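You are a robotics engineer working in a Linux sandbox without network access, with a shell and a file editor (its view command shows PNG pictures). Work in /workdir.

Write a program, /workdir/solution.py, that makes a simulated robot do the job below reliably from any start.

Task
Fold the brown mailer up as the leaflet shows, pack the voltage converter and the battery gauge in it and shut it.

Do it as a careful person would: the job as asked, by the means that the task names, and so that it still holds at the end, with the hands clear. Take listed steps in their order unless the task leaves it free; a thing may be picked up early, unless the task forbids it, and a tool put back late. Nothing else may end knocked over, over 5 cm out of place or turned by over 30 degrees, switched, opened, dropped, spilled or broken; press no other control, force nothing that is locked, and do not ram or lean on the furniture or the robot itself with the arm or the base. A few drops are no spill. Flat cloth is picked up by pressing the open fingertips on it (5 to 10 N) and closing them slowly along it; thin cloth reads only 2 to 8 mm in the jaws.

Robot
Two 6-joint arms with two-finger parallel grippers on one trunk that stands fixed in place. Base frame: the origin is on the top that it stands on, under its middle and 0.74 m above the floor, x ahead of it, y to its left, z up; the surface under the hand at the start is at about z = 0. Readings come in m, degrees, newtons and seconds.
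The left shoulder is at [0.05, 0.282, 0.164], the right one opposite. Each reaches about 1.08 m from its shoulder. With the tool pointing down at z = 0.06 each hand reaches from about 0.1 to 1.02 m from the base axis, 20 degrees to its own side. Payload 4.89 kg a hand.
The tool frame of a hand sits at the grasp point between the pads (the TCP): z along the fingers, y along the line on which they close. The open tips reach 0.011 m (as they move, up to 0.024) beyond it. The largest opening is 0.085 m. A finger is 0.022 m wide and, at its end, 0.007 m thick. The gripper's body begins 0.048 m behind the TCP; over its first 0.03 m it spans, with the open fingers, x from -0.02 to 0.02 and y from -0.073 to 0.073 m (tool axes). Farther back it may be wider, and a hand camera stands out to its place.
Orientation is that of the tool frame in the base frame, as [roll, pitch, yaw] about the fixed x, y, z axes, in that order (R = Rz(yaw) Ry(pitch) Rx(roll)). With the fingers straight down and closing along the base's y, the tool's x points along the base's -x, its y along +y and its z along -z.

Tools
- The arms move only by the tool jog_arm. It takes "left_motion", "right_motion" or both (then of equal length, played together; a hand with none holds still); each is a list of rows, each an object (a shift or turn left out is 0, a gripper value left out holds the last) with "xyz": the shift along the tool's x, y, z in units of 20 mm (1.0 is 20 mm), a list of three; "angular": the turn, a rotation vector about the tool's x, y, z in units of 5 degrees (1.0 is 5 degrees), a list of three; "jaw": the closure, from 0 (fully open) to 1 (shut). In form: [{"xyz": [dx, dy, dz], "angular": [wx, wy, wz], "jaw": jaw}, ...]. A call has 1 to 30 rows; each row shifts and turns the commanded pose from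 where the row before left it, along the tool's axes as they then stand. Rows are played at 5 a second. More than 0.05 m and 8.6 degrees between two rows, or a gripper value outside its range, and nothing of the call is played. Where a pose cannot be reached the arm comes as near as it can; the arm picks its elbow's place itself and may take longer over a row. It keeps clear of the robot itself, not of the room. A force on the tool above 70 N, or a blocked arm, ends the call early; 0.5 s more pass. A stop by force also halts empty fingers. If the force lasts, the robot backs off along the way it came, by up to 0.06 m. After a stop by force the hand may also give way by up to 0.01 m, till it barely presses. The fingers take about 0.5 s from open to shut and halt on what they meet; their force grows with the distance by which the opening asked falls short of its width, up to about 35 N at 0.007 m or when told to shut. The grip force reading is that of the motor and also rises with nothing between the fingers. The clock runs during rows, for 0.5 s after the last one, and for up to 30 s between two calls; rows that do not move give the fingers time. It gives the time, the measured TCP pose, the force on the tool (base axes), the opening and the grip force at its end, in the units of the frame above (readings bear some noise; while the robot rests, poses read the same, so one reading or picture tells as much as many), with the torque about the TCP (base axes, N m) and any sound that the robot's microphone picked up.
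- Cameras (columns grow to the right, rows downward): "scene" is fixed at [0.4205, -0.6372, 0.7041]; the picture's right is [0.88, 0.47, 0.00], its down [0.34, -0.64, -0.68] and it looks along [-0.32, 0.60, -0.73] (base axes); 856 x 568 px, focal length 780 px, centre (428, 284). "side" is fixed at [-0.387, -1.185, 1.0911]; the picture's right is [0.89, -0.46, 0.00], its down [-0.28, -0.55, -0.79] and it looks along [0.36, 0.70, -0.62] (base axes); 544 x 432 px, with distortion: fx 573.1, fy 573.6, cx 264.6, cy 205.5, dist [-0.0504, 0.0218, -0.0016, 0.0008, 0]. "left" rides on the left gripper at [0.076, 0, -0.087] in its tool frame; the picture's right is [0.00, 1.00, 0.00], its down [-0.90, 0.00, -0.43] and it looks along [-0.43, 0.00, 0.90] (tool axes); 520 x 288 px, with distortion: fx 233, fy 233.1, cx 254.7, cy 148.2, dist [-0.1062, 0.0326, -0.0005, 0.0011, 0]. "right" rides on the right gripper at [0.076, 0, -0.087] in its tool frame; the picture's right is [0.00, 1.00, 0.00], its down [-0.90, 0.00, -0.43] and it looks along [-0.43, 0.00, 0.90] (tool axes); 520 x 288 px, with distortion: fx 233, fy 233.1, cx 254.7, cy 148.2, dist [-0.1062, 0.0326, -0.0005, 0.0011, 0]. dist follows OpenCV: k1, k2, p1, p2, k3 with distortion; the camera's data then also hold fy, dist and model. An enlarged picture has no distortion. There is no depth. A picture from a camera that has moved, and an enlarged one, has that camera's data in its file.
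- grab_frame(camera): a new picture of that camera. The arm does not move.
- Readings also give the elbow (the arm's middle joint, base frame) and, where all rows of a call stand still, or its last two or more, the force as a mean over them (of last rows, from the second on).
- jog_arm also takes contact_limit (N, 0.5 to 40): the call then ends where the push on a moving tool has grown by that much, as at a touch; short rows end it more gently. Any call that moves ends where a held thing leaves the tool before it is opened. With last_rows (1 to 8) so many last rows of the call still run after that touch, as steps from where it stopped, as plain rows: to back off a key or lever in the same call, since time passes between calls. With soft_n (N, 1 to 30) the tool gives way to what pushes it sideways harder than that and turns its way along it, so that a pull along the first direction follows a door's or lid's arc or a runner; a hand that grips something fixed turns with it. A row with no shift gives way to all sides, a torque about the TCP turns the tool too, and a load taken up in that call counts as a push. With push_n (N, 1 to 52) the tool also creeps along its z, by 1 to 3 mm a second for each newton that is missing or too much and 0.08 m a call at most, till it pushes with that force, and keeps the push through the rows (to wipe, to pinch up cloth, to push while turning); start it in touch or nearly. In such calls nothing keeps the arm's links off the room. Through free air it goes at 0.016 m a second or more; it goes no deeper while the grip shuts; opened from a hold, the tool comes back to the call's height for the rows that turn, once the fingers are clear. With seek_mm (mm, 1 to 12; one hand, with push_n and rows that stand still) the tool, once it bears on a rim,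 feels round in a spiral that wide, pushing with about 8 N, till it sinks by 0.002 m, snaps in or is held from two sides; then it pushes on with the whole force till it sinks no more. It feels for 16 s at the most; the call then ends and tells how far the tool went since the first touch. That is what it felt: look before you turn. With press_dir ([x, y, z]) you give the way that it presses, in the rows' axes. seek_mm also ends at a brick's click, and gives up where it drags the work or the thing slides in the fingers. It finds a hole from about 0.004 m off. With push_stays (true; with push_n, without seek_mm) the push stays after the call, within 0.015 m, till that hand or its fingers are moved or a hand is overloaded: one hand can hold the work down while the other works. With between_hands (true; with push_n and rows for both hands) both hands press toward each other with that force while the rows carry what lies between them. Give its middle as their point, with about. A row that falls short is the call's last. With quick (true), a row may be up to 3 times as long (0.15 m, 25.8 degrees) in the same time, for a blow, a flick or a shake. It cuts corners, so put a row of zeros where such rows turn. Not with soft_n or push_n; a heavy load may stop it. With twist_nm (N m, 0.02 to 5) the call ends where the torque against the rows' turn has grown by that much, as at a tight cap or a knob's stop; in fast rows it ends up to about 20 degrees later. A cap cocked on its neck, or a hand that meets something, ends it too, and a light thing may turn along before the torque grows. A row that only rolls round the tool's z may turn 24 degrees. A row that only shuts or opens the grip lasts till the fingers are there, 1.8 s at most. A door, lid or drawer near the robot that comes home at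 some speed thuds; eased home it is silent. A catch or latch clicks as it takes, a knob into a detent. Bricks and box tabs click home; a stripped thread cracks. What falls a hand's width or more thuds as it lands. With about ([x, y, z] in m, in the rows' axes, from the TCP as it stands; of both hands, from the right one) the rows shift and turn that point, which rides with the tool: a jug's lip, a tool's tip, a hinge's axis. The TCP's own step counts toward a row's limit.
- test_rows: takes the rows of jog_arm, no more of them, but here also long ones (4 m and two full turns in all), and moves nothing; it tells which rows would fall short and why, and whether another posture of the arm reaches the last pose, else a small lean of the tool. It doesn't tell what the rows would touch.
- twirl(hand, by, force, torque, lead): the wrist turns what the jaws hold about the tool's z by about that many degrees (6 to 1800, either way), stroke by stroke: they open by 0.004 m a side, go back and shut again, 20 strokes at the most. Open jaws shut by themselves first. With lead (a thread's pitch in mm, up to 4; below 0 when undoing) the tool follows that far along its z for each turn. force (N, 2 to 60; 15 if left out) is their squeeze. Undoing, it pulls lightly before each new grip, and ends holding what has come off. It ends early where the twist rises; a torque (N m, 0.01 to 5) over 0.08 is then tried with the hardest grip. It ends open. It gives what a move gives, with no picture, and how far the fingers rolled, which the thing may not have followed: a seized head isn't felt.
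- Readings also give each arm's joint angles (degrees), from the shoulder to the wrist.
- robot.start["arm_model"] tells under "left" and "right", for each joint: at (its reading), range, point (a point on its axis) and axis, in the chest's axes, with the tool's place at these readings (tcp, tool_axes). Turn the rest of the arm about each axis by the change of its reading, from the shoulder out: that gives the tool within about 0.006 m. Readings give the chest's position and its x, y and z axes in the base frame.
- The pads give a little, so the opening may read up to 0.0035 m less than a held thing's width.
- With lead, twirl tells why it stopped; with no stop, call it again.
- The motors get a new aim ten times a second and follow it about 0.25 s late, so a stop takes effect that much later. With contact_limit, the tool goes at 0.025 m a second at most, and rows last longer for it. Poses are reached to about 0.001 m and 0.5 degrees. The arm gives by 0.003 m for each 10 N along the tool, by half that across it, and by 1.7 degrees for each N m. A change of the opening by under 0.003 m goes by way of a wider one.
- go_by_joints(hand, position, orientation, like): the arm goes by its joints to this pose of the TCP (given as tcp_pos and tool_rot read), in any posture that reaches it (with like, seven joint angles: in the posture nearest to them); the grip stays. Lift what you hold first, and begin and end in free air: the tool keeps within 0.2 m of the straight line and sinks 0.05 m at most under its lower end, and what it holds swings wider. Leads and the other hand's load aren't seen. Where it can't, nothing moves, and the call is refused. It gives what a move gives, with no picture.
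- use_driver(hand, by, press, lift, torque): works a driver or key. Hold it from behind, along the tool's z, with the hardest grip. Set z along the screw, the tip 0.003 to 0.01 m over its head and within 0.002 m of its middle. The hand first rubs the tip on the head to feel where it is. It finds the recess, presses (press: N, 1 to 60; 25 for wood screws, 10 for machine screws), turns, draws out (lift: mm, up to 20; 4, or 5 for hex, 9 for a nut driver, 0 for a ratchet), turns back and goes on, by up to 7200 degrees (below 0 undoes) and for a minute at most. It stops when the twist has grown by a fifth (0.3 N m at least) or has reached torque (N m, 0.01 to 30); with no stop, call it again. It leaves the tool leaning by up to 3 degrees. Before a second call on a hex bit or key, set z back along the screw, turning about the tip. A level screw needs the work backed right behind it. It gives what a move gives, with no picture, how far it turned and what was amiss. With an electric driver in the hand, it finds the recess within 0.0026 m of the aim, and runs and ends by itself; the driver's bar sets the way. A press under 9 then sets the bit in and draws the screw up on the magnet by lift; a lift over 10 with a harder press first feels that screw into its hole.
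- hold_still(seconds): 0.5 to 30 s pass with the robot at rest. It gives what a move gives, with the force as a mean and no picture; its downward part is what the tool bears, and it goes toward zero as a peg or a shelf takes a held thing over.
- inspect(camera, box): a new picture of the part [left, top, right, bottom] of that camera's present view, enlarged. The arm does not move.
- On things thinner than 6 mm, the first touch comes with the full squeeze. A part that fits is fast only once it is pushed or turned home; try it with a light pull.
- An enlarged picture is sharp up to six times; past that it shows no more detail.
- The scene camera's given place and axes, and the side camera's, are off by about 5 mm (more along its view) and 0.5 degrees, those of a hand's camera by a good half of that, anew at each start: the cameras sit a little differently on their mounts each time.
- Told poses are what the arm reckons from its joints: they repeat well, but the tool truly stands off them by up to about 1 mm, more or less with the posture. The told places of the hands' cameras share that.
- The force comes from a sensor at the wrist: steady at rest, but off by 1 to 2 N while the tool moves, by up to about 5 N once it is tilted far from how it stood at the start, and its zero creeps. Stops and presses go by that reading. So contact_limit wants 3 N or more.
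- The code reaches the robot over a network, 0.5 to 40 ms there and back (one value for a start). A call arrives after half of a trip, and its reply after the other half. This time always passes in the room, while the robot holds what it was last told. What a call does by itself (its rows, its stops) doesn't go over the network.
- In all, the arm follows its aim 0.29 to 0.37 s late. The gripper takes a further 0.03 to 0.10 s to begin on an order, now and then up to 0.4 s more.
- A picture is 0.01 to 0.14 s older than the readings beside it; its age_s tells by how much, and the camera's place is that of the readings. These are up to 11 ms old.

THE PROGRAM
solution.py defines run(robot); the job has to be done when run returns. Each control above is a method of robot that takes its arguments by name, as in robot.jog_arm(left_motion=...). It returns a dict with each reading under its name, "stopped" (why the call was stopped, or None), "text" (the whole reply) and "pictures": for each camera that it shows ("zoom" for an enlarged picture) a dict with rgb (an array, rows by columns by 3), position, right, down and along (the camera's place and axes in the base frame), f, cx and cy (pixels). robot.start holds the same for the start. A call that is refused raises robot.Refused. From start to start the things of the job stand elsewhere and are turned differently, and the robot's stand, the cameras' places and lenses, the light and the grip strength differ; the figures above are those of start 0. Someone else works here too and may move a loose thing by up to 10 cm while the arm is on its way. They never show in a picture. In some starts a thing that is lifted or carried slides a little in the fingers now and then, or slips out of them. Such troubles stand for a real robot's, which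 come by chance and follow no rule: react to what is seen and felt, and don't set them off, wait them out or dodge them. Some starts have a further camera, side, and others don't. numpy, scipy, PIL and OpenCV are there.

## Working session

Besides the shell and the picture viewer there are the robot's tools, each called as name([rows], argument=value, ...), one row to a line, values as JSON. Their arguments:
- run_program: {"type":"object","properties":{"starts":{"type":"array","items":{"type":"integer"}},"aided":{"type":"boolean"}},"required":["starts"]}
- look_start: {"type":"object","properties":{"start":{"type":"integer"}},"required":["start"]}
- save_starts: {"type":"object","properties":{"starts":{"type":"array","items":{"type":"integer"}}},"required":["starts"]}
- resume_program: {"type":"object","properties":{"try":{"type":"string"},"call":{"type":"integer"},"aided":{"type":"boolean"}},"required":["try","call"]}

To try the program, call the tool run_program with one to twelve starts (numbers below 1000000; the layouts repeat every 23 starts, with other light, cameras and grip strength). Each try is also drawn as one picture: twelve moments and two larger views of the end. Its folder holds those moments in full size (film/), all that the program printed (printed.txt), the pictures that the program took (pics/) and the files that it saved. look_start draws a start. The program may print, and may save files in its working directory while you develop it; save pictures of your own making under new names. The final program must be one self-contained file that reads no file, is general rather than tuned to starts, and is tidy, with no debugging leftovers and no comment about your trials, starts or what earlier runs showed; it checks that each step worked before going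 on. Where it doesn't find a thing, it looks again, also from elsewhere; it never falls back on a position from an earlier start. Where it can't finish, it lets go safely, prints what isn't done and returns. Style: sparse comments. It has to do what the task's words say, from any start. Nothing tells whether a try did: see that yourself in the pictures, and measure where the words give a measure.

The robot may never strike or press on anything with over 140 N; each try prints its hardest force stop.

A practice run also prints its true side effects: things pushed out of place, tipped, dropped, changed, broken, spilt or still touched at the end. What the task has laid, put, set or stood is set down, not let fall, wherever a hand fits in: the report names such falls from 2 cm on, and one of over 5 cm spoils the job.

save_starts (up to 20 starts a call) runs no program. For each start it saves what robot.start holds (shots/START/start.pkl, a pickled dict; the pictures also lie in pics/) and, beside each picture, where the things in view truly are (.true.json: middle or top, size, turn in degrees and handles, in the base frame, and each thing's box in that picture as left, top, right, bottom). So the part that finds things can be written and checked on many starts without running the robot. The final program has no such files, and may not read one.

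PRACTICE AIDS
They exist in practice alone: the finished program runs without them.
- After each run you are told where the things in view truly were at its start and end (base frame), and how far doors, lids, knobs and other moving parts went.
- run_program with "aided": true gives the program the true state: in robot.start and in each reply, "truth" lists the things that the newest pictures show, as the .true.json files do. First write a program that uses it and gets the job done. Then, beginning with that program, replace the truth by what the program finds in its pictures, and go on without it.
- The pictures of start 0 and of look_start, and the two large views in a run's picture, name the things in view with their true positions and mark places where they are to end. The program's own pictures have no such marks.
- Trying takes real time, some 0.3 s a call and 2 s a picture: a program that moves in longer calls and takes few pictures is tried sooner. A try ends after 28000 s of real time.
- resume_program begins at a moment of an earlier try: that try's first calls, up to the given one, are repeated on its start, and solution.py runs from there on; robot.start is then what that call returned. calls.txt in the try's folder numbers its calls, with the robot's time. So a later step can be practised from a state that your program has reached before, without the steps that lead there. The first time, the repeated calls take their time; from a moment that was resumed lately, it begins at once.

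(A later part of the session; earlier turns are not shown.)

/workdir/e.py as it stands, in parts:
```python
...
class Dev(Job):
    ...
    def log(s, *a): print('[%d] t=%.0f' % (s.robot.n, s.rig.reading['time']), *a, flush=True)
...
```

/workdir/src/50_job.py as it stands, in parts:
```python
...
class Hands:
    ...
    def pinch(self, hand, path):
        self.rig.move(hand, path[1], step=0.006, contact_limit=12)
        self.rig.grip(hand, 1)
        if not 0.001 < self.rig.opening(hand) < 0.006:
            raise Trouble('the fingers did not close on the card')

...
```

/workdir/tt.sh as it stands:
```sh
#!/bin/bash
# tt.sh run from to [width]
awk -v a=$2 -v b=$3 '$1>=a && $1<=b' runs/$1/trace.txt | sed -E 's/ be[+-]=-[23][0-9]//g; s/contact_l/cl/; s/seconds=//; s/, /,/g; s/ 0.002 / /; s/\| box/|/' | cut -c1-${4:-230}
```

```bash
cd /workdir; cat src/30_vision.py
```

```text
# ---- pictures

BINS = 16
CAMERA, SIGHT = vec(0.076, 0, -0.087), vec(-sin(15), 0, cos(15))


def viewpoint(target, distance, x, tilt):
    """The pose from which the hand's camera sees a target above its fingers, looking away from x."""
    return pose_at(target, upright(x, 15 - tilt, -x), CAMERA + distance * SIGHT, 0.0)


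def line_strength(grey, width=1.3):
    """For BINS directions, how much each pixel looks like an edge or a dark line across that direction (0 to 1)."""
    y, x = np.mgrid[-8:9, -8:9]
    planes = []
    for angle in np.arange(BINS) * 180 / BINS:
        across, along = (x * cos(angle) + y * sin(angle)) / width, (y * cos(angle) - x * sin(angle)) / 3.0
        bell = np.exp(-(across ** 2 + along ** 2) / 2)
        step, dip = across * bell, (across ** 2 - 1) * bell
        step, dip = [cv2.filter2D(grey, -1, (k - bell * k.sum() / bell.sum()) / abs(k).sum()) for k in (step, dip)]
        planes.append(0.6 * step ** 2 + 1.5 * np.maximum(dip, 0) ** 2)
    return np.array(planes)


def squash(energy, valid):
    grain = np.median(energy.mean(0)[valid]) if valid.any() else 1.0
    return energy / (energy + 2 * np.roll(energy, BINS // 2, 0) + 0.25 * energy.max(0) + 8 * grain + 1e-6)


class View:
    """A picture with its camera; mount corrects the told place (turn and shift in the camera's axes)."""

    def __init__(self, name, picture, robot_balls, mounts):
        self.name, self.picture, self.mounts, self.rgb = name, picture, mounts, picture['rgb']
        self.told = np.column_stack([picture[k] for k in ('right', 'down', 'along')])
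        self.free = np.ones(self.rgb.shape[:2], np.uint8)
        rim = np.array([(cos(a), sin(a), 0) for a in range(0, 360, 30)])
        for ball in robot_balls:
            ray = ball[:3] - self.place()[0]
            if ray @ self.told[:, 2] > 1.2 * ball[3] and np.linalg.norm(ray) > ball[3] + 0.012:
                disc = rim @ np.linalg.svd(ray[None])[2][[1, 2, 0]]
                cv2.fillConvexPoly(self.free, np.clip(self.project(ball[:3] + 1.1 * ball[3] * disc), -4000, 4000).astype(np.int32), 0)
        self.free = cv2.erode(self.free, np.ones((7, 7)), borderValue=0) > 0
        self.grey = np.log(self.rgb.mean(2, dtype='f4') + 12)
        self.energy = line_strength(self.grey)
        self.lines = squash(self.energy, self.free)

    def place(self, mount=None):
        mount = self.mounts[self.name] if mount is None else mount
        return self.picture['position'] + self.told @ mount[3:], self.told @ cv2.Rodrigues(mount[:3])[0]

    def project(self, points, mount=None):
        position, axes = self.place(mount)
        local, c = (points - position) @ axes, self.picture
        depth = np.maximum(local[..., 2], np.hypot(local[..., 0], local[..., 1]) / 5 + 1e-6)
        x, y = local[..., 0] / depth, local[..., 1] / depth
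        k1, k2, p1, p2, k3 = c.get('dist', np.zeros(5))
        r = np.minimum(x * x + y * y, 2.5)
        radial = 1 + r * (k1 + r * (k2 + r * k3))
        x, y = x * radial + 2 * p1 * x * y + p2 * (r + 2 * x * x), y * radial + 2 * p2 * x * y + p1 * (r + 2 * y * y)
        return np.stack([x * c['f'] + c['cx'], y * c.get('fy', c['f']) + c['cy']], -1)

    def at(self, image, points):
        """The image's values where points appear, and whether they are in free view."""
        size = vec(*self.free.shape[::-1])
        column, row = np.moveaxis(np.rint(np.clip(self.project(points), 0, size - 1)).astype(int), -1, 0)
        return image[row, column], self.free[row, column]

    def flattened(self, image, grid):
        pixels = np.clip(self.project(grid), -10, 4000).astype('f4')
        return cv2.remap(image, pixels, None, cv2.INTER_LINEAR, borderMode=cv2.BORDER_REPLICATE), self.at(image, grid)[1]

    def across(self, points, tangents):
        """Pixels, unit normals and direction bins of line pieces."""
        pixels = self.project(points)
        along = self.project(points + 0.001 * tangents) - pixels
        angle = np.arctan2(along[:, 0], -along[:, 1])
        return pixels, np.column_stack([np.cos(angle), np.sin(angle)]), np.rint(angle / np.pi * BINS).astype(int) % BINS

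    def sample(self, planes, pixels, bins):
        bins = np.broadcast_to(bins, pixels.shape[:-1])
        return ndimage.map_coordinates(planes, [bins, pixels[..., 1], pixels[..., 0]], order=1)


def plane(xs, ys, z):
    return np.stack([*np.meshgrid(xs, ys, indexing='ij'), np.full((len(xs), len(ys)), z)], -1)


# ---- finding the mailer by its edges and creases

def make_edges():
    points, tangents, owners = [], [], []
    for name, (*_, outline) in PANELS.items():
        for a, b in zip(outline, np.roll(outline, -1, 0)):
            n = int(round(np.linalg.norm(b - a) / 0.006))
            for t in (np.arange(n) + 0.5) / max(n, 1):
                points.append(a + (b - a) * t), tangents.append(unit(b - a)), owners.append(list(PANELS).index(name))
    return np.array(points), np.array(tangents), np.array(owners)


def make_chart():
    """The panels' numbers on a millimetre grid over the flat blank."""
    chart = np.full((600, 600), 255, np.uint8)
    for number, (*_, outline) in enumerate(PANELS.values()):
        cv2.fillPoly(chart, [np.rint(outline[:, 1::-1] * 1000 + 300).astype(np.int32)], number)
    return chart


EDGE_POINTS, EDGE_TANGENTS, EDGE_OWNERS = make_edges()
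CHART = make_chart()
CHANCE = 0.2  # the line strength that speaks neither for nor against an edge


def edges_of(mailer):
    frames = mailer.frames()
    R, shift = [np.array([frames[name][k] for name in PANELS])[EDGE_OWNERS] for k in (0, 1)]
    points = np.einsum('nij,nj->ni', R, EDGE_POINTS) + shift
    # What lies on the table shows its upper face.
    points[:, 2] = np.maximum(points[:, 2], CARD)
    return points, np.einsum('nij,nj->ni', R, EDGE_TANGENTS)


def in_sight(view, mailer, points):
    eye, frames, seen = view.place()[0], mailer.frames(), view.at(view.free, points)[1]
    for number, name in enumerate(PANELS):
        R, shift = frames[name]
        start, ends = (eye - shift) @ R - CARD / 2 * Z, (points - shift) @ R - CARD / 2 * Z
        behind = (ends[:, 2] * np.sign(start[2]) < -0.002)
        hits = start + (ends[behind] - start) * (start[2] / (start[2] - ends[behind, 2:]))
        seen[behind] &= CHART[tuple(np.clip(hits[:, :2] * 1000 + 300.5, 0, 599).astype(int).T)] != number
    return seen


def sighted(view, mailer, points, tangents):
    """Which edge points a view shows; their pixels, normals and bins; and their share in the line that they fall on."""
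    seen = np.flatnonzero(in_sight(view, mailer, points))
    pixels, normals, bins = view.across(points[seen], tangents[seen])
    spots = np.column_stack([pixels, 3 * cos(360 * bins / BINS), 3 * sin(360 * bins / BINS)])
    crowd = np.maximum(0, 1 - cKDTree(spots).query(spots, 8, distance_upper_bound=3.5)[0] / 3.5).sum(1)
    return seen, pixels, normals, bins, 1 / crowd


def evidence(views, mailer):
    """How much the views speak for the mailer's edges, and how much of them is in sight."""
    edges, total, count = edges_of(mailer), 0, 0
    for view in views:
        _, pixels, _, bins, share = sighted(view, mailer, *edges)
        total, count = total + share @ (view.sample(view.lines, pixels, bins) - CHANCE), count + share.sum()
    return total, count


def rough_places(views, mailer, reach, yaws, keep=6, step=0.003):
    """The likeliest places within reach, judged by the edges on the table and at the height of the rim."""
    span = int(np.ceil(0.3 / step))
    xs, ys = [c + step * np.arange(-int(r / step) - span, int(r / step) + span + 1) for c, r in zip(mailer.centre, reach)]
    points, tangents = edges_of(mailer)
    seen = np.any([in_sight(view, mailer, points) for view in views], 0) if any(mailer.folds.values()) else np.ones(len(points), bool)
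    layers = []
    for z in (CARD, 0.06):
        level = seen & (abs(points[:, 2] - z) < 0.005) & (abs(tangents[:, 2]) < 0.3)
        if level.any():
            flat = [view.flattened(view.grey, plane(xs, ys, z)) for view in views]
            votes = sum((squash(line_strength(grey, 1.1), free) - CHANCE) * free for grey, free in flat)
            votes /= np.sqrt(np.maximum(1, sum(free for _, free in flat)))
            layers.append((points[level] - mailer.centre, tangents[level], votes.astype('f4')))
    found, size = [], (len(xs) - 2 * span, len(ys) - 2 * span)
    for yaw in yaws:
        score, R = np.zeros(size, 'f4'), turn(Z, yaw)
        for offsets, directions, votes in layers:
            cells, directions = np.rint(offsets @ R.T / step).astype(int) + span, directions @ R.T
            bins = np.rint(np.arctan2(directions[:, 1], -directions[:, 0]) / np.pi * BINS).astype(int) % BINS
            for (i, j, _), k in zip(cells, bins):
                score += votes[k, i:i + size[0], j:j + size[1]]
        for _ in range(3):
            i, j = np.unravel_index(score.argmax(), size)
            found.append((score[i, j], mailer.moved(xs[i + span], ys[j + span], mailer.yaw + yaw)))
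            score[max(0, i - 3):i + 4, max(0, j - 3):j + 4] = -np.inf
    places = []
    for _, place in sorted(found, key=lambda f: -f[0]):
        if len(places) < keep and not any(place.near(other, 0.008, 8) for other in places):
            places.append(place)
    return places


def refine(views, mailer, free=(), calibrate=(), windows=(4, 3, 2)):
    """Fits the mailer's place, the free folds (name: limits) and the named cameras' mounts to the nearest lines."""
    mounts, free = views[0].mounts, dict(free)

    def unpack(values):
        moved = mailer.moved(*(mailer.centre[:2] + values[:2] / 1000), mailer.yaw + values[2])
        moved.folds.update({name: mailer.folds[name] + change for name, change in zip(free, values[3:])})
        own = values[3 + len(free):].reshape(-1, 6) / 1000
        return moved, {**mounts, **dict(zip(calibrate, own))}

    values = np.concatenate([np.zeros(3 + len(free)), *(mounts[name] * 1000 for name in calibrate)])
    doubt = np.concatenate([(20, 20, 10), np.full(len(free), 15), *([6, 6, 6, 3, 3, 3] for _ in calibrate)])
    bounds = np.full((len(values), 2), (-np.inf, np.inf))
    for k, (name, limits) in enumerate(free.items(), 3):
        bounds[k] = vec(*limits) - mailer.folds[name] + (-1e-6, 1e-6)
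    for window in windows:
        now, fitted = unpack(values)
        mounts.update(fitted)
        points, tangents = edges_of(now)
        matches, steps = [], np.arange(-window, window + 0.1, 0.25)
        for view in views:
            seen, pixels, normals, bins, share = sighted(view, now, points, tangents)
            track = pixels[:, None] + steps[:, None] * normals[:, None]
            best = (view.sample(view.energy, track, bins[:, None]) * np.exp(-0.5 * (steps / window) ** 2)).argmax(1)
            targets = track[np.arange(len(seen)), best]
            weights = share * np.maximum(0, view.sample(view.lines, targets, bins) - CHANCE / 2) * (abs(steps[best]) < window)
            matches.append((view, seen, targets, normals, np.sqrt(weights)))

        def misfit(trial):
            moved, tried = unpack(trial)
            ends = edges_of(moved)[0]
            errors = [w * ((view.project(ends[seen], tried[view.name]) - targets) * normals).sum(1) for view, seen, targets, normals, w in matches]
            return np.concatenate([e / np.sqrt(1 + abs(e) / 0.5) for e in errors] + [trial / doubt])

        values = least_squares(misfit, values, max_nfev=6, x_scale=doubt, bounds=bounds.T).x
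    mailer, fitted = unpack(values)
    mounts.update(fitted)
    return mailer


def agreement(views, mailer):
    total, count = evidence(views, mailer)
    return total / max(count, 60)


def scan(name, *limits):
    return [{name: angle} for angle in np.arange(*limits)]


def fit_mailer(views, expected, scans):
    """Refits the mailer near its place; each scan lists folds of which one holds. What is hidden stays as expected."""
    def merit(trial):
        return evidence(views, trial)[0] - sum(min(3, 0.1 * abs(trial.folds[name] - expected.folds[name])) for name in angles)

    rolled, mailer = sum(expected.folds['outer', end] > 80 for end in (1, -1)), expected
    slack = [scan('back', 81, 92, 2)] if rolled else [scan(name, 60, 101, 3) for name in ('back', 'front') if expected.folds[name] > 55]
    if rolled == 2 and expected.folds['lid'] < 30:
        slack.append(scan('lid', -3, 19, 3))
    scans = [trials for trials in slack if not any(set(trials[0]) & set(other[0]) for other in scans)] + list(scans)
    angles = {name: [expected.folds[name], *(trial[name] for trial in trials)] for trials in scans for name in trials[0]}
    for windows in (5, 3, 2), (2, 2):
        for trials in scans:
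            mailer = max(mailer, *map(mailer.folded, trials), key=merit)
        free = {name: (min(values) - 1, max(values) + 1) for name, values in angles.items() if mailer.folds[name]}
        mailer = refine(views, mailer, free, windows=windows)
    return mailer


def search_mailer(views, mailer, reach, yaws):
    places = [refine(views, place, windows=(4,)) for place in rough_places(views, mailer, reach, yaws)]
    return max(places, key=lambda place: evidence(views, place)[0])


def find_mailer(views, mailer, scans=(), swing=45):
    """Fits the mailer where it was and, in case it has been moved, where else it seems to be; returns the better."""
    near = fit_mailer(views, mailer, scans)
    other = search_mailer(views, near, (0.125, 0.125), np.arange(-swing, swing + 1, 3))
    if other.near(near, 0.003, 2):
        return near
    far = fit_mailer(views, mailer.moved(*other.centre[:2], other.yaw), scans)
    better = evidence(views, far)[0] > 1.1 * evidence(views, near)[0] and agreement(views, far) > agreement(views, near)
    return far if better else near
```

```bash
cd /workdir; ./tt.sh 066_start58 478 582 260 | sed -E 's/ (o|t|i|fe|be)[+-]=[0-9]+//g; s/\| 0\.[0-9]+ 0\.[0-9]+ /| /' | grep -v '^[0-9]* [0-9]* j .=1 ' | awk '{print}' | cut -c1-190
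```

```text
478 1441 j R=18  | -77.0 0 front=89 back=82 w+=88
479 1448 j R=23  | r [42.1,-52.7,102.1] o30.0 F[-1.1,-0.7,1.9] | -77.0 0 front=89 back=82 w+=88
482 1454 j R=10 cl=12  | r [41.5,-52.9,48.2] o30.0 F[-0.8,-0.4,2.0] | -77.0 0 front=89 back=82 w+=88
483 1455 j R=2  | r [41.7,-51.9,48.2] o2.8 F[-1.2,0.1,1.5] | -77.0 0 front=89 back=82 w+=88
485 1460 j L=18  | l [-127.0,99.5,127.2] o0.0 F[1.4,-0.8,0.5] | r [41.7,-51.9,48.2] o2.8 F[0.5,-0.5,2.3] | -77.0 0 front=89 back=82 w+=88
486 1466 j L=24  | l [-50.1,27.8,132.6] o0.0 F[-0.9,-3.8,1.7] | r [39.6,-52.6,50.4] o3.2 F[2.2,2.3,6.9] | 0.019 -78.0 11 front=89 back=82 w-=149 w+=88 lid=9
487 1470 h 4  | l [-48.5,28.9,132.4] o0.0 F[-0.4,-3.5,0.4] | r [40.4,-52.1,49.9] o3.2 F[2.1,-0.1,8.5] | 0.018 -78.0 11 front=89 back=82 w-=152 w+=88 lid=6
488 1473 j L=9  | l [-111.5,1.9,137.5] o0.0 F[1.6,-1.5,0.0] | r [39.6,-51.6,49.3] o2.8 F[-0.3,-0.9,5.1] | 0.018 -77.0 10 front=89 back=82 w-=87 w+=88 lid=6
489 1474 j R=2  | l [-113.9,-1.6,137.6] o0.0 F[1.8,-1.3,0.3] | r [38.1,-53.3,48.3] o30.0 F[-1.4,-0.1,1.8] | -78.0 0 front=89 back=82 w-=87 w+=88 lid=6
490 1475 j R=3  | l [-113.9,-1.6,137.6] o0.0 F[1.7,-1.4,0.4] | r [52.1,-53.8,100.9] o30.0 F[-1.0,0.0,1.6] | -78.0 0 front=89 back=82 w-=87 w+=88 lid=6
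491 1481 j L=20  | r [51.9,-53.7,100.7] o30.0 F[-1.0,-0.4,1.5] | -78.0 0 front=89 back=83 w-=87 w+=88 lid=12 flap=2
492 1486 j R=22  | -78.0 0 front=89 back=83 w-=87 w+=88 lid=12 flap=2
494 1492 j L=19  | l [-76.4,-26.9,297.9] o84.8 F[1.1,-0.4,0.6] | -78.0 0 front=89 back=83 w-=87 w+=88 lid=12 flap=2
497 1497 j L=19  | -78.0 0 front=89 back=83 w-=87 w+=88 lid=12 flap=2
498 1502 j R=18  | r [122.0,9.7,275.9] o85.3 F[-1.2,-0.0,1.9] | -78.0 0 front=89 back=83 w-=87 w+=88 lid=12 flap=2
501 1507 j R=18  | -78.0 0 front=89 back=83 w-=87 w+=88 lid=12 flap=2
503 1518 j L=25  | l [-37.3,-54.8,105.3] o29.5 F[1.5,-0.6,0.9] | -78.0 0 front=89 back=83 w-=87 w+=88 lid=12 flap=2
505 1523 j L=10 cl=12  | l [-37.5,-52.8,49.6] o29.5 F[1.4,-0.5,0.3] | -78.0 0 front=89 back=83 w-=87 w+=88 lid=12 flap=2
506 1524 j L=2  | l [-38.3,-51.1,49.5] o2.8 F[1.1,-1.2,0.1] | -77.0 0 front=89 back=83 w-=87 w+=88 lid=12 flap=2
508 1529 j R=18  | l [-38.3,-51.1,49.5] o2.8 F[0.7,-1.2,0.2] | r [168.2,80.7,107.3] o85.3 F[-0.8,-0.5,1.8] | -77.0 0 front=89 back=83 w-=87 w+=88 lid=12 flap=2
510 1535 j R=21  | l [-37.8,-51.8,49.7] o3.2 F[-0.3,-0.0,0.6] | r [92.3,39.3,116.1] o85.3 F[1.2,-1.8,0.1] | -77.0 0 front=89 back=83 w-=87 w+=167 lid=6 flap=2
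511 1540 h 4  | l [-37.8,-51.8,49.7] o3.2 F[0.5,-0.1,0.3] | r [92.3,39.2,116.0] o85.3 F[0.5,-1.7,0.0] | -77.0 0 front=89 back=83 w-=87 w+=167 lid=6 flap=2
512 1542 j R=9  | l [-37.8,-52.0,49.5] o2.8 F[0.5,-1.1,-0.1] | r [151.1,4.6,116.7] o85.3 F[-0.8,-0.2,0.1] | -77.0 0 front=89 back=83 w-=87 w+=98 lid=6 flap=2
513 1543 j L=2  | l [-37.8,-52.0,49.5] o30.0 F[0.8,-0.8,0.0] | r [151.1,4.5,116.7] o85.3 F[-1.2,-0.1,0.4] | -77.0 0 front=89 back=83 w-=87 w+=98 lid=6 flap=2
514 1545 j L=3  | l [-45.4,-52.5,103.8] o30.0 F[1.2,-0.9,-0.1] | r [151.0,4.6,116.7] o85.3 F[-1.2,-0.2,0.8] | -77.0 0 front=89 back=83 w-=87 w+=98 lid=6 flap=2
515 1552 j L=25  | r [151.1,4.5,116.7] o85.3 F[-0.7,-0.2,1.0] | -77.0 0 front=89 back=83 w-=87 w+=98 lid=11 flap=2
516 1556 j R=19  | -77.0 0 front=89 back=83 w-=87 w+=98 lid=11 flap=2
518 1562 j L=19  | l [-71.7,-20.9,298.0] o85.3 F[1.0,-1.0,0.4] | -77.0 0 front=89 back=83 w-=87 w+=98 lid=11 flap=2
520 1566 j L=19  | -77.0 0 front=89 back=83 w-=87 w+=98 lid=11 flap=2
521 1571 j R=18  | r [126.8,7.0,278.4] o85.3 F[-1.1,-0.4,1.6] | -77.0 0 front=89 back=83 w-=87 w+=98 lid=11 flap=2
523 1575 j R=18  | -77.0 0 front=89 back=83 w-=87 w+=98 lid=11 flap=2
524 1585 j R=23  | r [35.5,-55.8,103.9] o29.5 F[-0.4,-0.3,1.6] | -77.0 0 front=89 back=83 w-=87 w+=98 lid=11 flap=2
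526 1589 j R=10 cl=12  | r [35.1,-53.5,50.2] o29.5 F[-0.7,-0.3,1.2] | -77.0 0 front=89 back=83 w-=87 w+=98 lid=11 flap=2
527 1590 j R=2  | r [35.2,-51.8,50.1] o2.8 F[-0.2,-1.0,1.5] | -78.0 0 front=89 back=83 w-=87 w+=98 lid=11 flap=2
529 1596 j L=19  | l [-44.4,52.9,246.0] o76.9 F[1.2,-1.3,0.5] | r [35.0,-52.6,50.2] o2.8 F[-0.4,-0.4,1.5] | -78.0 0 front=89 back=83 w-=87 w+=98 lid=11 flap=2
531 1599 j L=8 cl=12  | l [-45.8,51.3,201.9] o76.9 F[1.2,-1.4,1.1] | r [35.0,-52.6,50.1] o2.8 F[-0.5,-0.5,0.9] | -78.0 0 front=89 back=83 w-=87 w+=98 lid=11 flap=2
532 1601 j L=2  | l [-45.7,52.3,201.8] o3.2 F[0.9,-1.4,1.8] | r [35.3,-51.8,50.1] o2.8 F[-0.4,-2.0,2.9] | -78.0 0 front=89 back=83 w-=87 w+=98 lid=11 flap=-4
533 1605 j L=17  | l [-45.5,7.4,167.2] o3.2 F[2.1,-6.5,4.0] | r [35.9,-52.5,50.1] o2.8 F[-1.2,2.2,0.9] | -78.0 0 front=89 back=83 w-=87 w+=98 lid=12 flap=74
534 1608 h 3  | l [-45.3,7.5,167.1] o3.2 F[1.0,-5.6,4.0] | r [36.1,-52.5,50.2] o2.8 F[0.0,1.6,1.2] | -78.0 0 front=89 back=83 w-=87 w+=98 lid=12 flap=74
535 1611 j L=8  | l [-46.2,22.0,192.0] o2.8 F[2.9,-2.9,2.5] | r [35.7,-52.8,50.5] o2.8 F[-1.0,0.8,1.5] | -78.0 0 front=88 back=83 w-=87 w+=98 lid=12 flap=35
536 1612 j L=2  | l [-47.2,22.3,192.0] o30.0 F[1.8,-3.2,1.7] | r [35.0,-52.6,50.3] o2.8 F[0.1,-0.4,1.3] | -78.0 0 front=88 back=83 w-=87 w+=98 lid=12 flap=35
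537 1613 j L=3  | l [-69.7,-10.1,230.0] o30.0 F[2.2,-2.6,1.3] | r [35.0,-52.6,50.3] o2.8 F[0.5,-0.7,1.2] | -78.0 0 front=88 back=83 w-=87 w+=98 lid=12 flap=35
538 1614 j R=2  | l [-69.6,-9.9,230.0] o30.0 F[2.0,-2.9,1.4] | r [35.0,-52.6,50.3] o30.0 F[-0.2,-0.8,1.1] | -78.0 0 front=88 back=83 w-=87 w+=98 lid=12 flap=35
539 1616 j R=3  | l [-69.6,-10.0,230.1] o30.0 F[1.7,-2.7,1.5] | r [35.3,-53.7,104.7] o30.0 F[-0.5,0.1,0.8] | -78.0 0 front=88 back=83 w-=87 w+=98 lid=12 flap=35
540 1625 j L=30  | l [-164.2,283.7,314.4] o61.6 F[1.7,-2.0,0.7] | r [35.2,-53.6,104.6] o30.0 F[-0.5,0.3,0.7] | -78.0 0 front=88 back=83 w-=87 w+=98 lid=12 flap=35
541 1631 j L=24  | r [35.2,-53.6,104.6] o30.0 F[-0.4,-0.1,0.6] | -78.0 0 front=88 back=83 w-=87 w+=98 lid=12 flap=35
542 1639 j R=30  | r [245.5,18.1,257.3] o54.0 F[-0.5,-0.2,1.0] | -78.0 0 front=88 back=83 w-=87 w+=98 lid=12 flap=35
543 1646 j R=30  | -78.0 0 front=88 back=83 w-=87 w+=98 lid=12 flap=35
544 1647 j R=4  | -78.0 0 front=88 back=83 w-=87 w+=98 lid=12 flap=35
546 1652 j L=19  | l [-72.8,-22.5,298.9] o84.0 F[1.0,-1.2,0.2] | -78.0 0 front=88 back=83 w-=87 w+=98 lid=12 flap=35
549 1658 j L=19  | -78.0 0 front=88 back=83 w-=87 w+=98 lid=12 flap=35
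551 1663 j R=18  | r [124.7,8.5,279.8] o85.3 F[-0.9,-0.2,1.8] | -78.0 0 front=88 back=83 w-=87 w+=98 lid=12 flap=35
553 1668 j R=18  | -78.0 0 front=88 back=83 w-=87 w+=98 lid=12 flap=35
555 1704 j R=21  | r [100.4,-0.9,116.7] o0.0 F[-1.0,-0.3,2.4] | -78.0 0 front=88 back=83 w-=87 w+=98 lid=12 flap=35
558 1708 j R=8 cl=4.0 STOP | r [100.0,-1.8,82.3] o0.0 F[-0.6,-0.1,2.8] | -78.0 0 front=88 back=83 w-=87 w+=98 lid=12 flap=35
559 1710 j R=6 push_n=30 push_stay=True  | r [100.8,-1.4,81.3] o0.0 F[1.4,-8.0,29.1] | -78.0 0 front=88 back=83 w-=87 w+=98 lid=12 flap=35
560 1715 j L=20  | l [-8.8,83.7,205.5] o44.8 F[0.2,-0.2,-0.2] | r [100.9,-0.9,81.2] o0.0 F[-0.0,-4.4,30.5] | -78.0 0 front=88 back=83 w-=87 w+=98 lid=12 flap=35
561 1717 j L=7 cl=25  | l [-8.6,59.3,196.9] o44.8 F[0.5,0.1,0.3] | r [100.6,-1.1,81.5] o0.0 F[0.3,-4.0,30.3] | -78.0 0 front=88 back=83 w-=87 w+=98 lid=13 flap=35
562 1720 j L=8 cl=25  | l [-8.4,35.7,177.6] o47.2 F[0.6,-0.6,1.4] | r [100.7,-1.0,81.4] o0.0 F[0.3,-3.0,29.8] | -78.0 0 front=88 back=84 w-=87 w+=98 lid=23 flap=48
563 1724 j L=10 cl=25  | l [-8.1,13.4,152.8] o48.4 F[2.3,-2.8,5.1] | r [100.7,-0.9,81.4] o0.0 F[0.8,-3.0,29.7] | -78.0 0 front=88 back=84 w-=87 w+=98 lid=36 flap=78
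564 1727 j L=12 cl=25  | l [-8.2,-17.9,121.4] o44.0 F[3.0,-4.1,3.7] | r [100.5,-1.6,81.3] o0.0 F[1.1,-2.5,29.2] | -78.0 0 front=88 back=84 w-=88 w+=98 lid=61 flap=93
565 1729 j L=11 cl=25 STOP | l [-8.2,-34.1,111.8] o36.0 F[-1.6,-6.2,7.7] | r [100.8,-1.4,81.2] o0.0 F[1.3,-1.5,28.4] | -78.0 0 front=88 back=84 w-=88 w+=98 lid=67 flap=91
566 1734 j L=18  | l [-9.4,81.9,203.1] o45.2 F[0.2,-0.9,-0.3] | r [101.4,-1.5,80.9] o0.0 F[2.2,-1.8,29.7] | -79.0 0 front=88 back=83 w-=87 w+=98 lid=29 flap=51
567 1735 j R=3  | l [-9.4,81.8,202.9] o45.2 F[0.3,-1.3,-0.4] | r [124.4,-2.9,120.7] o0.0 F[-1.4,-0.6,1.8] | -79.0 0 front=88 back=83 w-=87 w+=98 lid=29 flap=51
568 1740 j L=20  | r [124.3,-2.9,120.6] o0.0 F[-1.1,-0.4,1.9] | -79.0 0 front=88 back=83 w-=87 w+=98 lid=29 flap=51
570 1745 j R=20  | -79.0 0 front=88 back=83 w-=87 w+=98 lid=29 flap=51
571 1750 j L=19  | l [-69.9,-26.4,298.3] o85.3 F[1.2,-0.7,0.1] | -79.0 0 front=88 back=83 w-=87 w+=98 lid=29 flap=51
574 1755 j L=19  | -79.0 0 front=88 back=83 w-=87 w+=98 lid=29 flap=51
575 1760 j R=18  | r [126.6,5.6,277.8] o84.8 F[-0.3,-0.0,2.1] | -79.0 0 front=88 back=83 w-=87 w+=98 lid=29 flap=51
577 1764 j R=18  | -79.0 0 front=88 back=83 w-=87 w+=98 lid=29 flap=51
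579 1800 j R=20  | r [100.2,-1.6,116.4] o0.0 F[-0.2,-0.6,2.3] | -79.0 0 front=88 back=83 w-=87 w+=98 lid=29 flap=51
```

```bash
cd /workdir; awk '{b="";for(i=1;i<=NF;i++) if($i ~ /^back=/) b=$i; if(b!=l && $1>160){print}; l=b}' runs/066_start58/trace.txt | sed -E 's/, /,/g; s/contact_l/cl/' | cut -c1-260 | head -30; sed -n '/^\[214\]/,/^\[345\]/p' runs/066_start58/log.txt | cut -c1-220
```

```text
166 489 j R=13  | l [-177.3,1.6,27.3] o0.0 F[-4.5,-6.1,35.4] | r [0.1,229.2,142.7] o0.0 F[-0.5,0.9,1.2] | box 0.21 -0.1 0.002 -76.0 0 front=78 back=36 lid=4
167 496 j R=30  | l [-177.2,1.7,27.3] o0.0 F[-4.6,-6.3,35.4] | r [1.4,-21.7,125.5] o0.0 F[-0.3,0.7,2.9] | box 0.21 -0.1 0.002 -76.0 0 front=78 back=128 lid=5
168 498 j R=8  | l [-177.2,1.7,27.3] o0.0 F[-4.7,-5.8,34.9] | r [0.6,39.4,64.3] o0.0 F[-0.7,1.0,3.4] | box 0.21 -0.1 0.002 -76.0 0 front=78 back=124
169 501 j R=9  | l [-177.9,3.0,27.3] o0.0 F[-4.4,-6.1,35.0] | r [0.3,23.6,53.9] o0.0 F[3.3,10.8,28.2] | box 0.209 -0.101 0.002 -76.0 0 front=78 be+=-14 be-=-14 back=145
170 521 h seconds=20  | l [-177.8,3.1,27.3] o0.0 F[-4.3,-5.6,35.1] | r [0.3,19.1,45.7] o0.0 F[1.4,3.1,10.2] | box 0.209 -0.101 0.002 -76.0 0 front=69 be+=-59 be-=-59 back=156 lid=-3
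171 524 j R=10  | l [-177.8,3.1,27.3] o0.0 F[-4.0,-5.6,35.3] | r [-0.3,97.4,75.6] o0.0 F[-0.3,0.1,2.1] | box 0.209 -0.101 0.002 -76.0 0 front=69 be+=-33 be-=-33 back=95
172 525 j L=3  | l [-195.2,19.6,66.1] o0.0 F[-0.0,-0.6,-0.5] | r [0.8,97.1,75.5] o0.0 F[-0.4,-0.0,2.2] | box 0.209 -0.1 0.002 -76.0 0 front=69 be+=-33 be-=-33 back=94
187 602 j R=9  | r [-34.5,-68.6,45.6] o2.8 F[1.1,0.6,0.6] | box 0.21 -0.09 0.002 -96.0 0 front=69 be+=-33 be-=-33 back=92
205 661 j R=11  | r [34.7,-68.9,46.1] o2.8 F[0.4,1.6,-0.5] | box 0.21 -0.09 0.002 -121.0 0 front=68 be+=-33 be-=-33 back=91
218 699 j R=2  | r [35.1,-69.9,46.1] o2.8 F[0.9,0.6,0.6] | box 0.209 -0.09 0.002 -121.0 0 front=67 be+=-33 be-=-33 back=90
220 706 j L=24  | l [-121.4,100.7,43.6] o0.0 F[0.7,-0.5,0.9] | r [35.7,-52.3,49.7] o2.8 F[-0.5,0.9,1.5] | box 0.209 -0.089 0.002 -121.0 0 front=89 be+=-33 be-=-33 back=89
222 713 j L=30  | l [-70.4,7.1,43.6] o0.0 F[0.6,-0.6,0.6] | r [35.1,-52.8,49.7] o3.2 F[1.8,1.1,2.3] | box 0.209 -0.09 0.002 -121.0 0 front=89 be+=-33 be-=136 back=86
223 714 j L=2  | l [-60.1,16.4,43.3] o0.0 F[0.7,-1.4,0.7] | r [35.0,-52.7,49.7] o3.2 F[0.7,1.4,1.5] | box 0.209 -0.09 0.002 -121.0 0 front=89 be+=-33 be-=155 back=84
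224 719 h seconds=4  | l [-59.9,16.4,43.4] o0.0 F[0.9,-1.2,0.5] | r [35.0,-52.7,49.7] o3.2 F[0.6,1.4,1.5] | box 0.209 -0.09 0.002 -121.0 0 front=89 be+=-33 be-=154 back=81
227 730 j L=20  | l [-63.3,-24.9,55.6] o0.0 F[-0.4,0.3,-0.2] | r [35.9,-52.0,49.8] o2.8 F[0.7,0.3,1.2] | box 0.209 -0.089 0.002 -121.0 0 fe-=150 front=89 be+=-32 be-=89 back=82
232 746 j L=2  | l [-37.8,71.3,202.4] o3.2 F[0.8,-0.6,0.3] | r [35.7,-52.0,49.8] o2.8 F[-0.2,0.3,0.8] | box 0.209 -0.089 0.002 -121.0 0 fe-=87 front=89 be+=-32 be-=89 back=84
233 747 j L=1  | l [-37.7,61.1,202.8] o3.2 F[1.7,0.1,0.9] | r [36.0,-52.7,49.9] o2.8 F[-0.5,0.8,1.0] | box 0.21 -0.089 0.002 -121.0 0 fe-=87 front=89 be+=-32 be-=89 back=87
304 946 j R=2  | l [-37.2,-52.6,50.1] o2.8 F[-0.1,-1.0,0.0] | r [39.8,70.1,203.1] o2.8 F[-0.3,0.2,2.2] | box 0.228 0.03 0.002 -57.0 0 fe-=89 front=89 i-=98 t-=81 o-=90 fe+=87 be+=90 be-=89 back=86 lid=-2
450 1361 j R=20  | l [-68.1,-52.7,96.9] o30.0 F[0.6,-1.8,0.4] | box 0.226 0.027 0.002 -56.0 0 fe-=89 front=89 i-=98 t-=81 o-=90 i+=97 fe+=89 t+=82 o+=90 be+=89 be-=89 back=82 w+=88
491 1481 j L=20  | r [51.9,-53.7,100.7] o30.0 F[-1.0,-0.4,1.5] | box 0.247 0.012 0.002 -78.0 0 fe-=89 front=89 i-=93 t-=86 o-=90 i+=98 fe+=89 t+=82 o+=90 be+=89 be-=90 back=83 w-=87 w+=88 lid=12 flap=2
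562 1720 j L=8 cl=25  | l [-8.4,35.7,177.6] o47.2 F[0.6,-0.6,1.4] | r [100.7,-1.0,81.4] o0.0 F[0.3,-3.0,29.8] | box 0.247 0.013 0.002 -78.0 0 fe-=89 front=88 i-=93 t-=86 o-=90 i+=98 fe+=90 t+=82 o+=90 be+=90 be-=90 back=84 w-=87 w+=98 lid=23 flap=48
566 1734 j L=18  | l [-9.4,81.9,203.1] o45.2 F[0.2,-0.9,-0.3] | r [101.4,-1.5,80.9] o0.0 F[2.2,-1.8,29.7] | box 0.25 0.014 0.002 -79.0 0 fe-=89 front=88 i-=93 t-=86 o-=90 i+=98 fe+=90 t+=82 o+=90 be+=90 be-=90 back=83 w-=87 w+=98 lid=29 flap=51
[214] t=685   seen err 0.4 -0.0 -0.3  moved 1 0 -0 agree 0.34 | true  | est 
[214] t=685   plan left -1 room 3 [6, 0, 0, 0, 0, 11] cpu 36
   [249] ['heard: click']
   [255] stop: row 14 (left hand): the force on the tool changed by as much as 
[270] t=837   seen err 0.8 -1.8 -0.2  moved 0 -0 -0 agree 0.38 | true  | est 
[270] t=837 rolling the ends
[270] t=837   slide right [0.228  0.0303] -56.19123087597799
[285] t=883   seen err 1.1 0.0 0.3  moved -0 0 1 agree 0.36 | true  | est 
[285] t=883   plan right 1 room 18 [4, 0, 0, 0, 0, 6] cpu 9
   [321] ['heard: click']
   [327] stop: row 14 (right hand): the force on the tool changed by as much as
[341] t=1032   seen err 0.4 -1.2 0.4  moved 2 1 0 agree 0.38 | true  | est 
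[341] t=1032 packing
[341] t=1032   plan left 0 room 7 [3] cpu 0
[364] t=1097   seen err 0.4 -1.8 0.3  moved 1 -2 0 agree 0.38 | true  | est 
[364] t=1097 packing
[372] t=1121   stock [[0.056, 0.248]] [-23]
[397] t=1208   seen err 0.3 -2.1 0.4  moved 0 -2 0 agree 0.38 | true  | est 
[397] t=1208 packing
[397] t=1208   plan left 0 room 4 [0] cpu 0
[419] t=1270   seen err 0.9 -1.7 -0.1  moved -2 -0 -1 agree 0.38 | true  | est 
[419] t=1270 packing
[428] t=1295   stock [] [-23, 27]
[436] t=1320   seen err 1.0 -1.4 -0.1  moved 1 -2 -0 agree 0.38 | true  | est 
[436] t=1320 bending the wings
[436] t=1320   plan right 1 room 18 [0, 0] cpu 0
[463] t=1401   seen err 0.5 -1.4 -0.5  moved 1 0 -0 agree 0.38 | true  | est 
[463] t=1401 bending the wings
[463] t=1401   slide right [0.2452 0.0158] -76.534129875221
[478] t=1441   seen err 0.4 -0.4 0.4  moved 0 0 0 agree 0.43 | true  | est 
[478] t=1441   plan left -1 room 13 [2, 2] cpu 8
[502] t=1508   seen err 0.4 -0.4 0.4  moved -4 -2 1 agree 0.38 | true lid=12 w-=87 | est back=91 lid=0
[502] t=1508 bending the wings
[502] t=1508   plan right 1 room 10 [4, 0] cpu 0
[523] t=1575   seen err 0.8 -1.2 -0.7  moved 1 -1 -1 agree 0.39 | true back=83 lid=11 w+=98 | est back=90 lid=0
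[523] t=1575 bending the tuck flap
[523] t=1575   plan left -1 room 10 [6, 2] cpu 0
[554] t=1669   seen err 0.3 -1.7 -0.1  moved -0 -1 0 agree 0.40 | true back=83 lid=12 | est back=89 lid=0 flap=43
[554] t=1669 shutting the lid
[554] t=1669   plan left -1 room 8 [2, 0, 2, 0] cpu 40
   [565] stop: row 9 (left hand): the force on the tool changed by as much as w
shutting the lid: the lid jams
[578] t=1765   seen err 0.8 0.8 -0.5  moved 2 -5 1 agree 0.40 | true back=83 lid=29 flap=51 | est back=90 lid=17 flap=58
[578] t=1765 shutting the lid
[578] t=1765   plan left -1 room 8 [2, 0, 2, 0] cpu 41
least_squares:901 < inner:696 < refine:678 < fit_mailer:708 < find_mailer:719
[581] t=1801 FAIL ValueError('Initial guess is outside of provided bounds') front=88 back=83 lid=29 flap=51 o+=90 t+=82 i+=98 fe+=89 be+=89 w+=98 o-=90 t-=86 i-=93 fe-=89 be-=89 w-=87
```

```bash
cd /workdir; python3 - <<'E'
import glob,re
for r in sorted(glob.glob('runs/06[3-6]_*')):
    try: L=open(r+'/log.txt').read(); T={int(l.split()[0]):l for l in open(r+'/trace.txt')}
    except: continue
    def st(n,keys=('back','lid','flap','t+','t-','w+','w-')):
        while n not in T and n>0: n-=1
        d=dict(re.findall(r' (\w+[+-]?)=(-?\d+)',T[n].split('| box')[1])); return ' '.join(d.get(k,'0') for k in keys)
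    out=[]
    for tag in ('bending the wings','bending the tuck flap','shutting the lid'):
        ns=[int(x) for x in re.findall(r'\[(\d+)\] t=\d+ '+tag+'\n',L)]
        if ns: out.append(st(ns[0],('back','lid')) if tag!='shutting the lid' else st(ns[0]))
    if len(out)==3:
        n=ns[0]; seq=[st(k,('back','lid','flap')).replace(' ','/') for k in range(n,n+45) if k in T and 'contact_l=25' in T[k]]
        print(r[5:],' | '.join(out),'||',*seq)
E
```

```text
Traceback (most recent call last):
  File "<stdin>", line 11, in <module>
  File "<stdin>", line 7, in st
KeyError: 0
```

```bash
cd /workdir; cat > /tmp/bk.py <<'E'
import glob,re,sys
for r in sorted(glob.glob(sys.argv[1])):
    try: L=open(r+'/log.txt').read(); T={int(l.split()[0]):l for l in open(r+'/trace.txt')}
    except: continue
    def st(n,keys=('back','lid','flap','t+','t-','w+','w-')):
        while n not in T and n>0: n-=1
        if n==0: return '?'
        d=dict(re.findall(r' (\w+[+-]?)=(-?\d+)',T[n].split('| box')[1])); return ' '.join(d.get(k,'0') for k in keys)
    out=[]
    for tag in ('bending the wings','bending the tuck flap','shutting the lid'):
        ns=[int(x) for x in re.findall(r'\[(\d+)\] t=\d+ '+tag+'\n',L)]
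        if ns: out.append(st(ns[0],('back','lid')) if tag!='shutting the lid' else st(ns[0]))
    if len(out)==3:
        n=ns[0]; seq=[st(k,('back','lid','flap')).replace(' ','/') for k in range(n,n+45) if k in T and 'contact_l=25' in T[k]]
        print(r[5:],' | '.join(out),'||',*seq)
E
python3 /tmp/bk.py 'runs/06[3-6]_*'
```

```text
065_start40 87 0 | 83 0 | 86 0 38 83 89 90 90 || 86/4/41 90/7/66 91/18/100 91/42/119 91/71/138 91/77/97 91/85/93
065_start41 86 0 | 83 9 | 86 14 38 83 87 96 88 || 86/17/43 86/24/67 86/36/101 86/54/111 86/73/124 86/80/96 86/86/92
065_start42 86 0 | 85 6 | 85 9 36 82 94 86 94 || 85/9/36 88/14/56 89/26/94 89/46/112 89/71/126 89/77/98 89/84/94
065_start46 86 0 | 83 0 | 87 0 39 84 85 90 90 || 87/3/42 91/6/66 91/19/100 91/42/117 91/71/123 91/79/96 91/86/92
066_start43 86 0 | 83 0 | 88 0 38 86 81 84 90 || 88/4/40 91/8/65 91/20/98 91/44/114 91/74/112 91/80/98 91/86/93
066_start44 87 0 | 83 0 | 87 0 38 86 86 90 90 || 87/3/41 90/7/67 91/18/102 91/41/118 91/49/118 91/72/128 91/77/97 91/85/93
066_start45 87 0 | 83 0 | 87 0 38 85 82 89 90 || 87/4/40 90/8/67 90/20/97 91/42/113 91/75/131 91/79/99 91/85/94
066_start47 87 0 | 83 0 | 87 0 38 82 86 88 89 || 87/3/40 89/9/65 91/18/101 91/42/114 91/72/113 91/72/116 91/80/96 91/86/92
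066_start58 86 0 | 83 11 | 83 12 35 82 86 98 87 || 83/13/35 84/23/48 84/36/78 84/61/93 84/67/91
```

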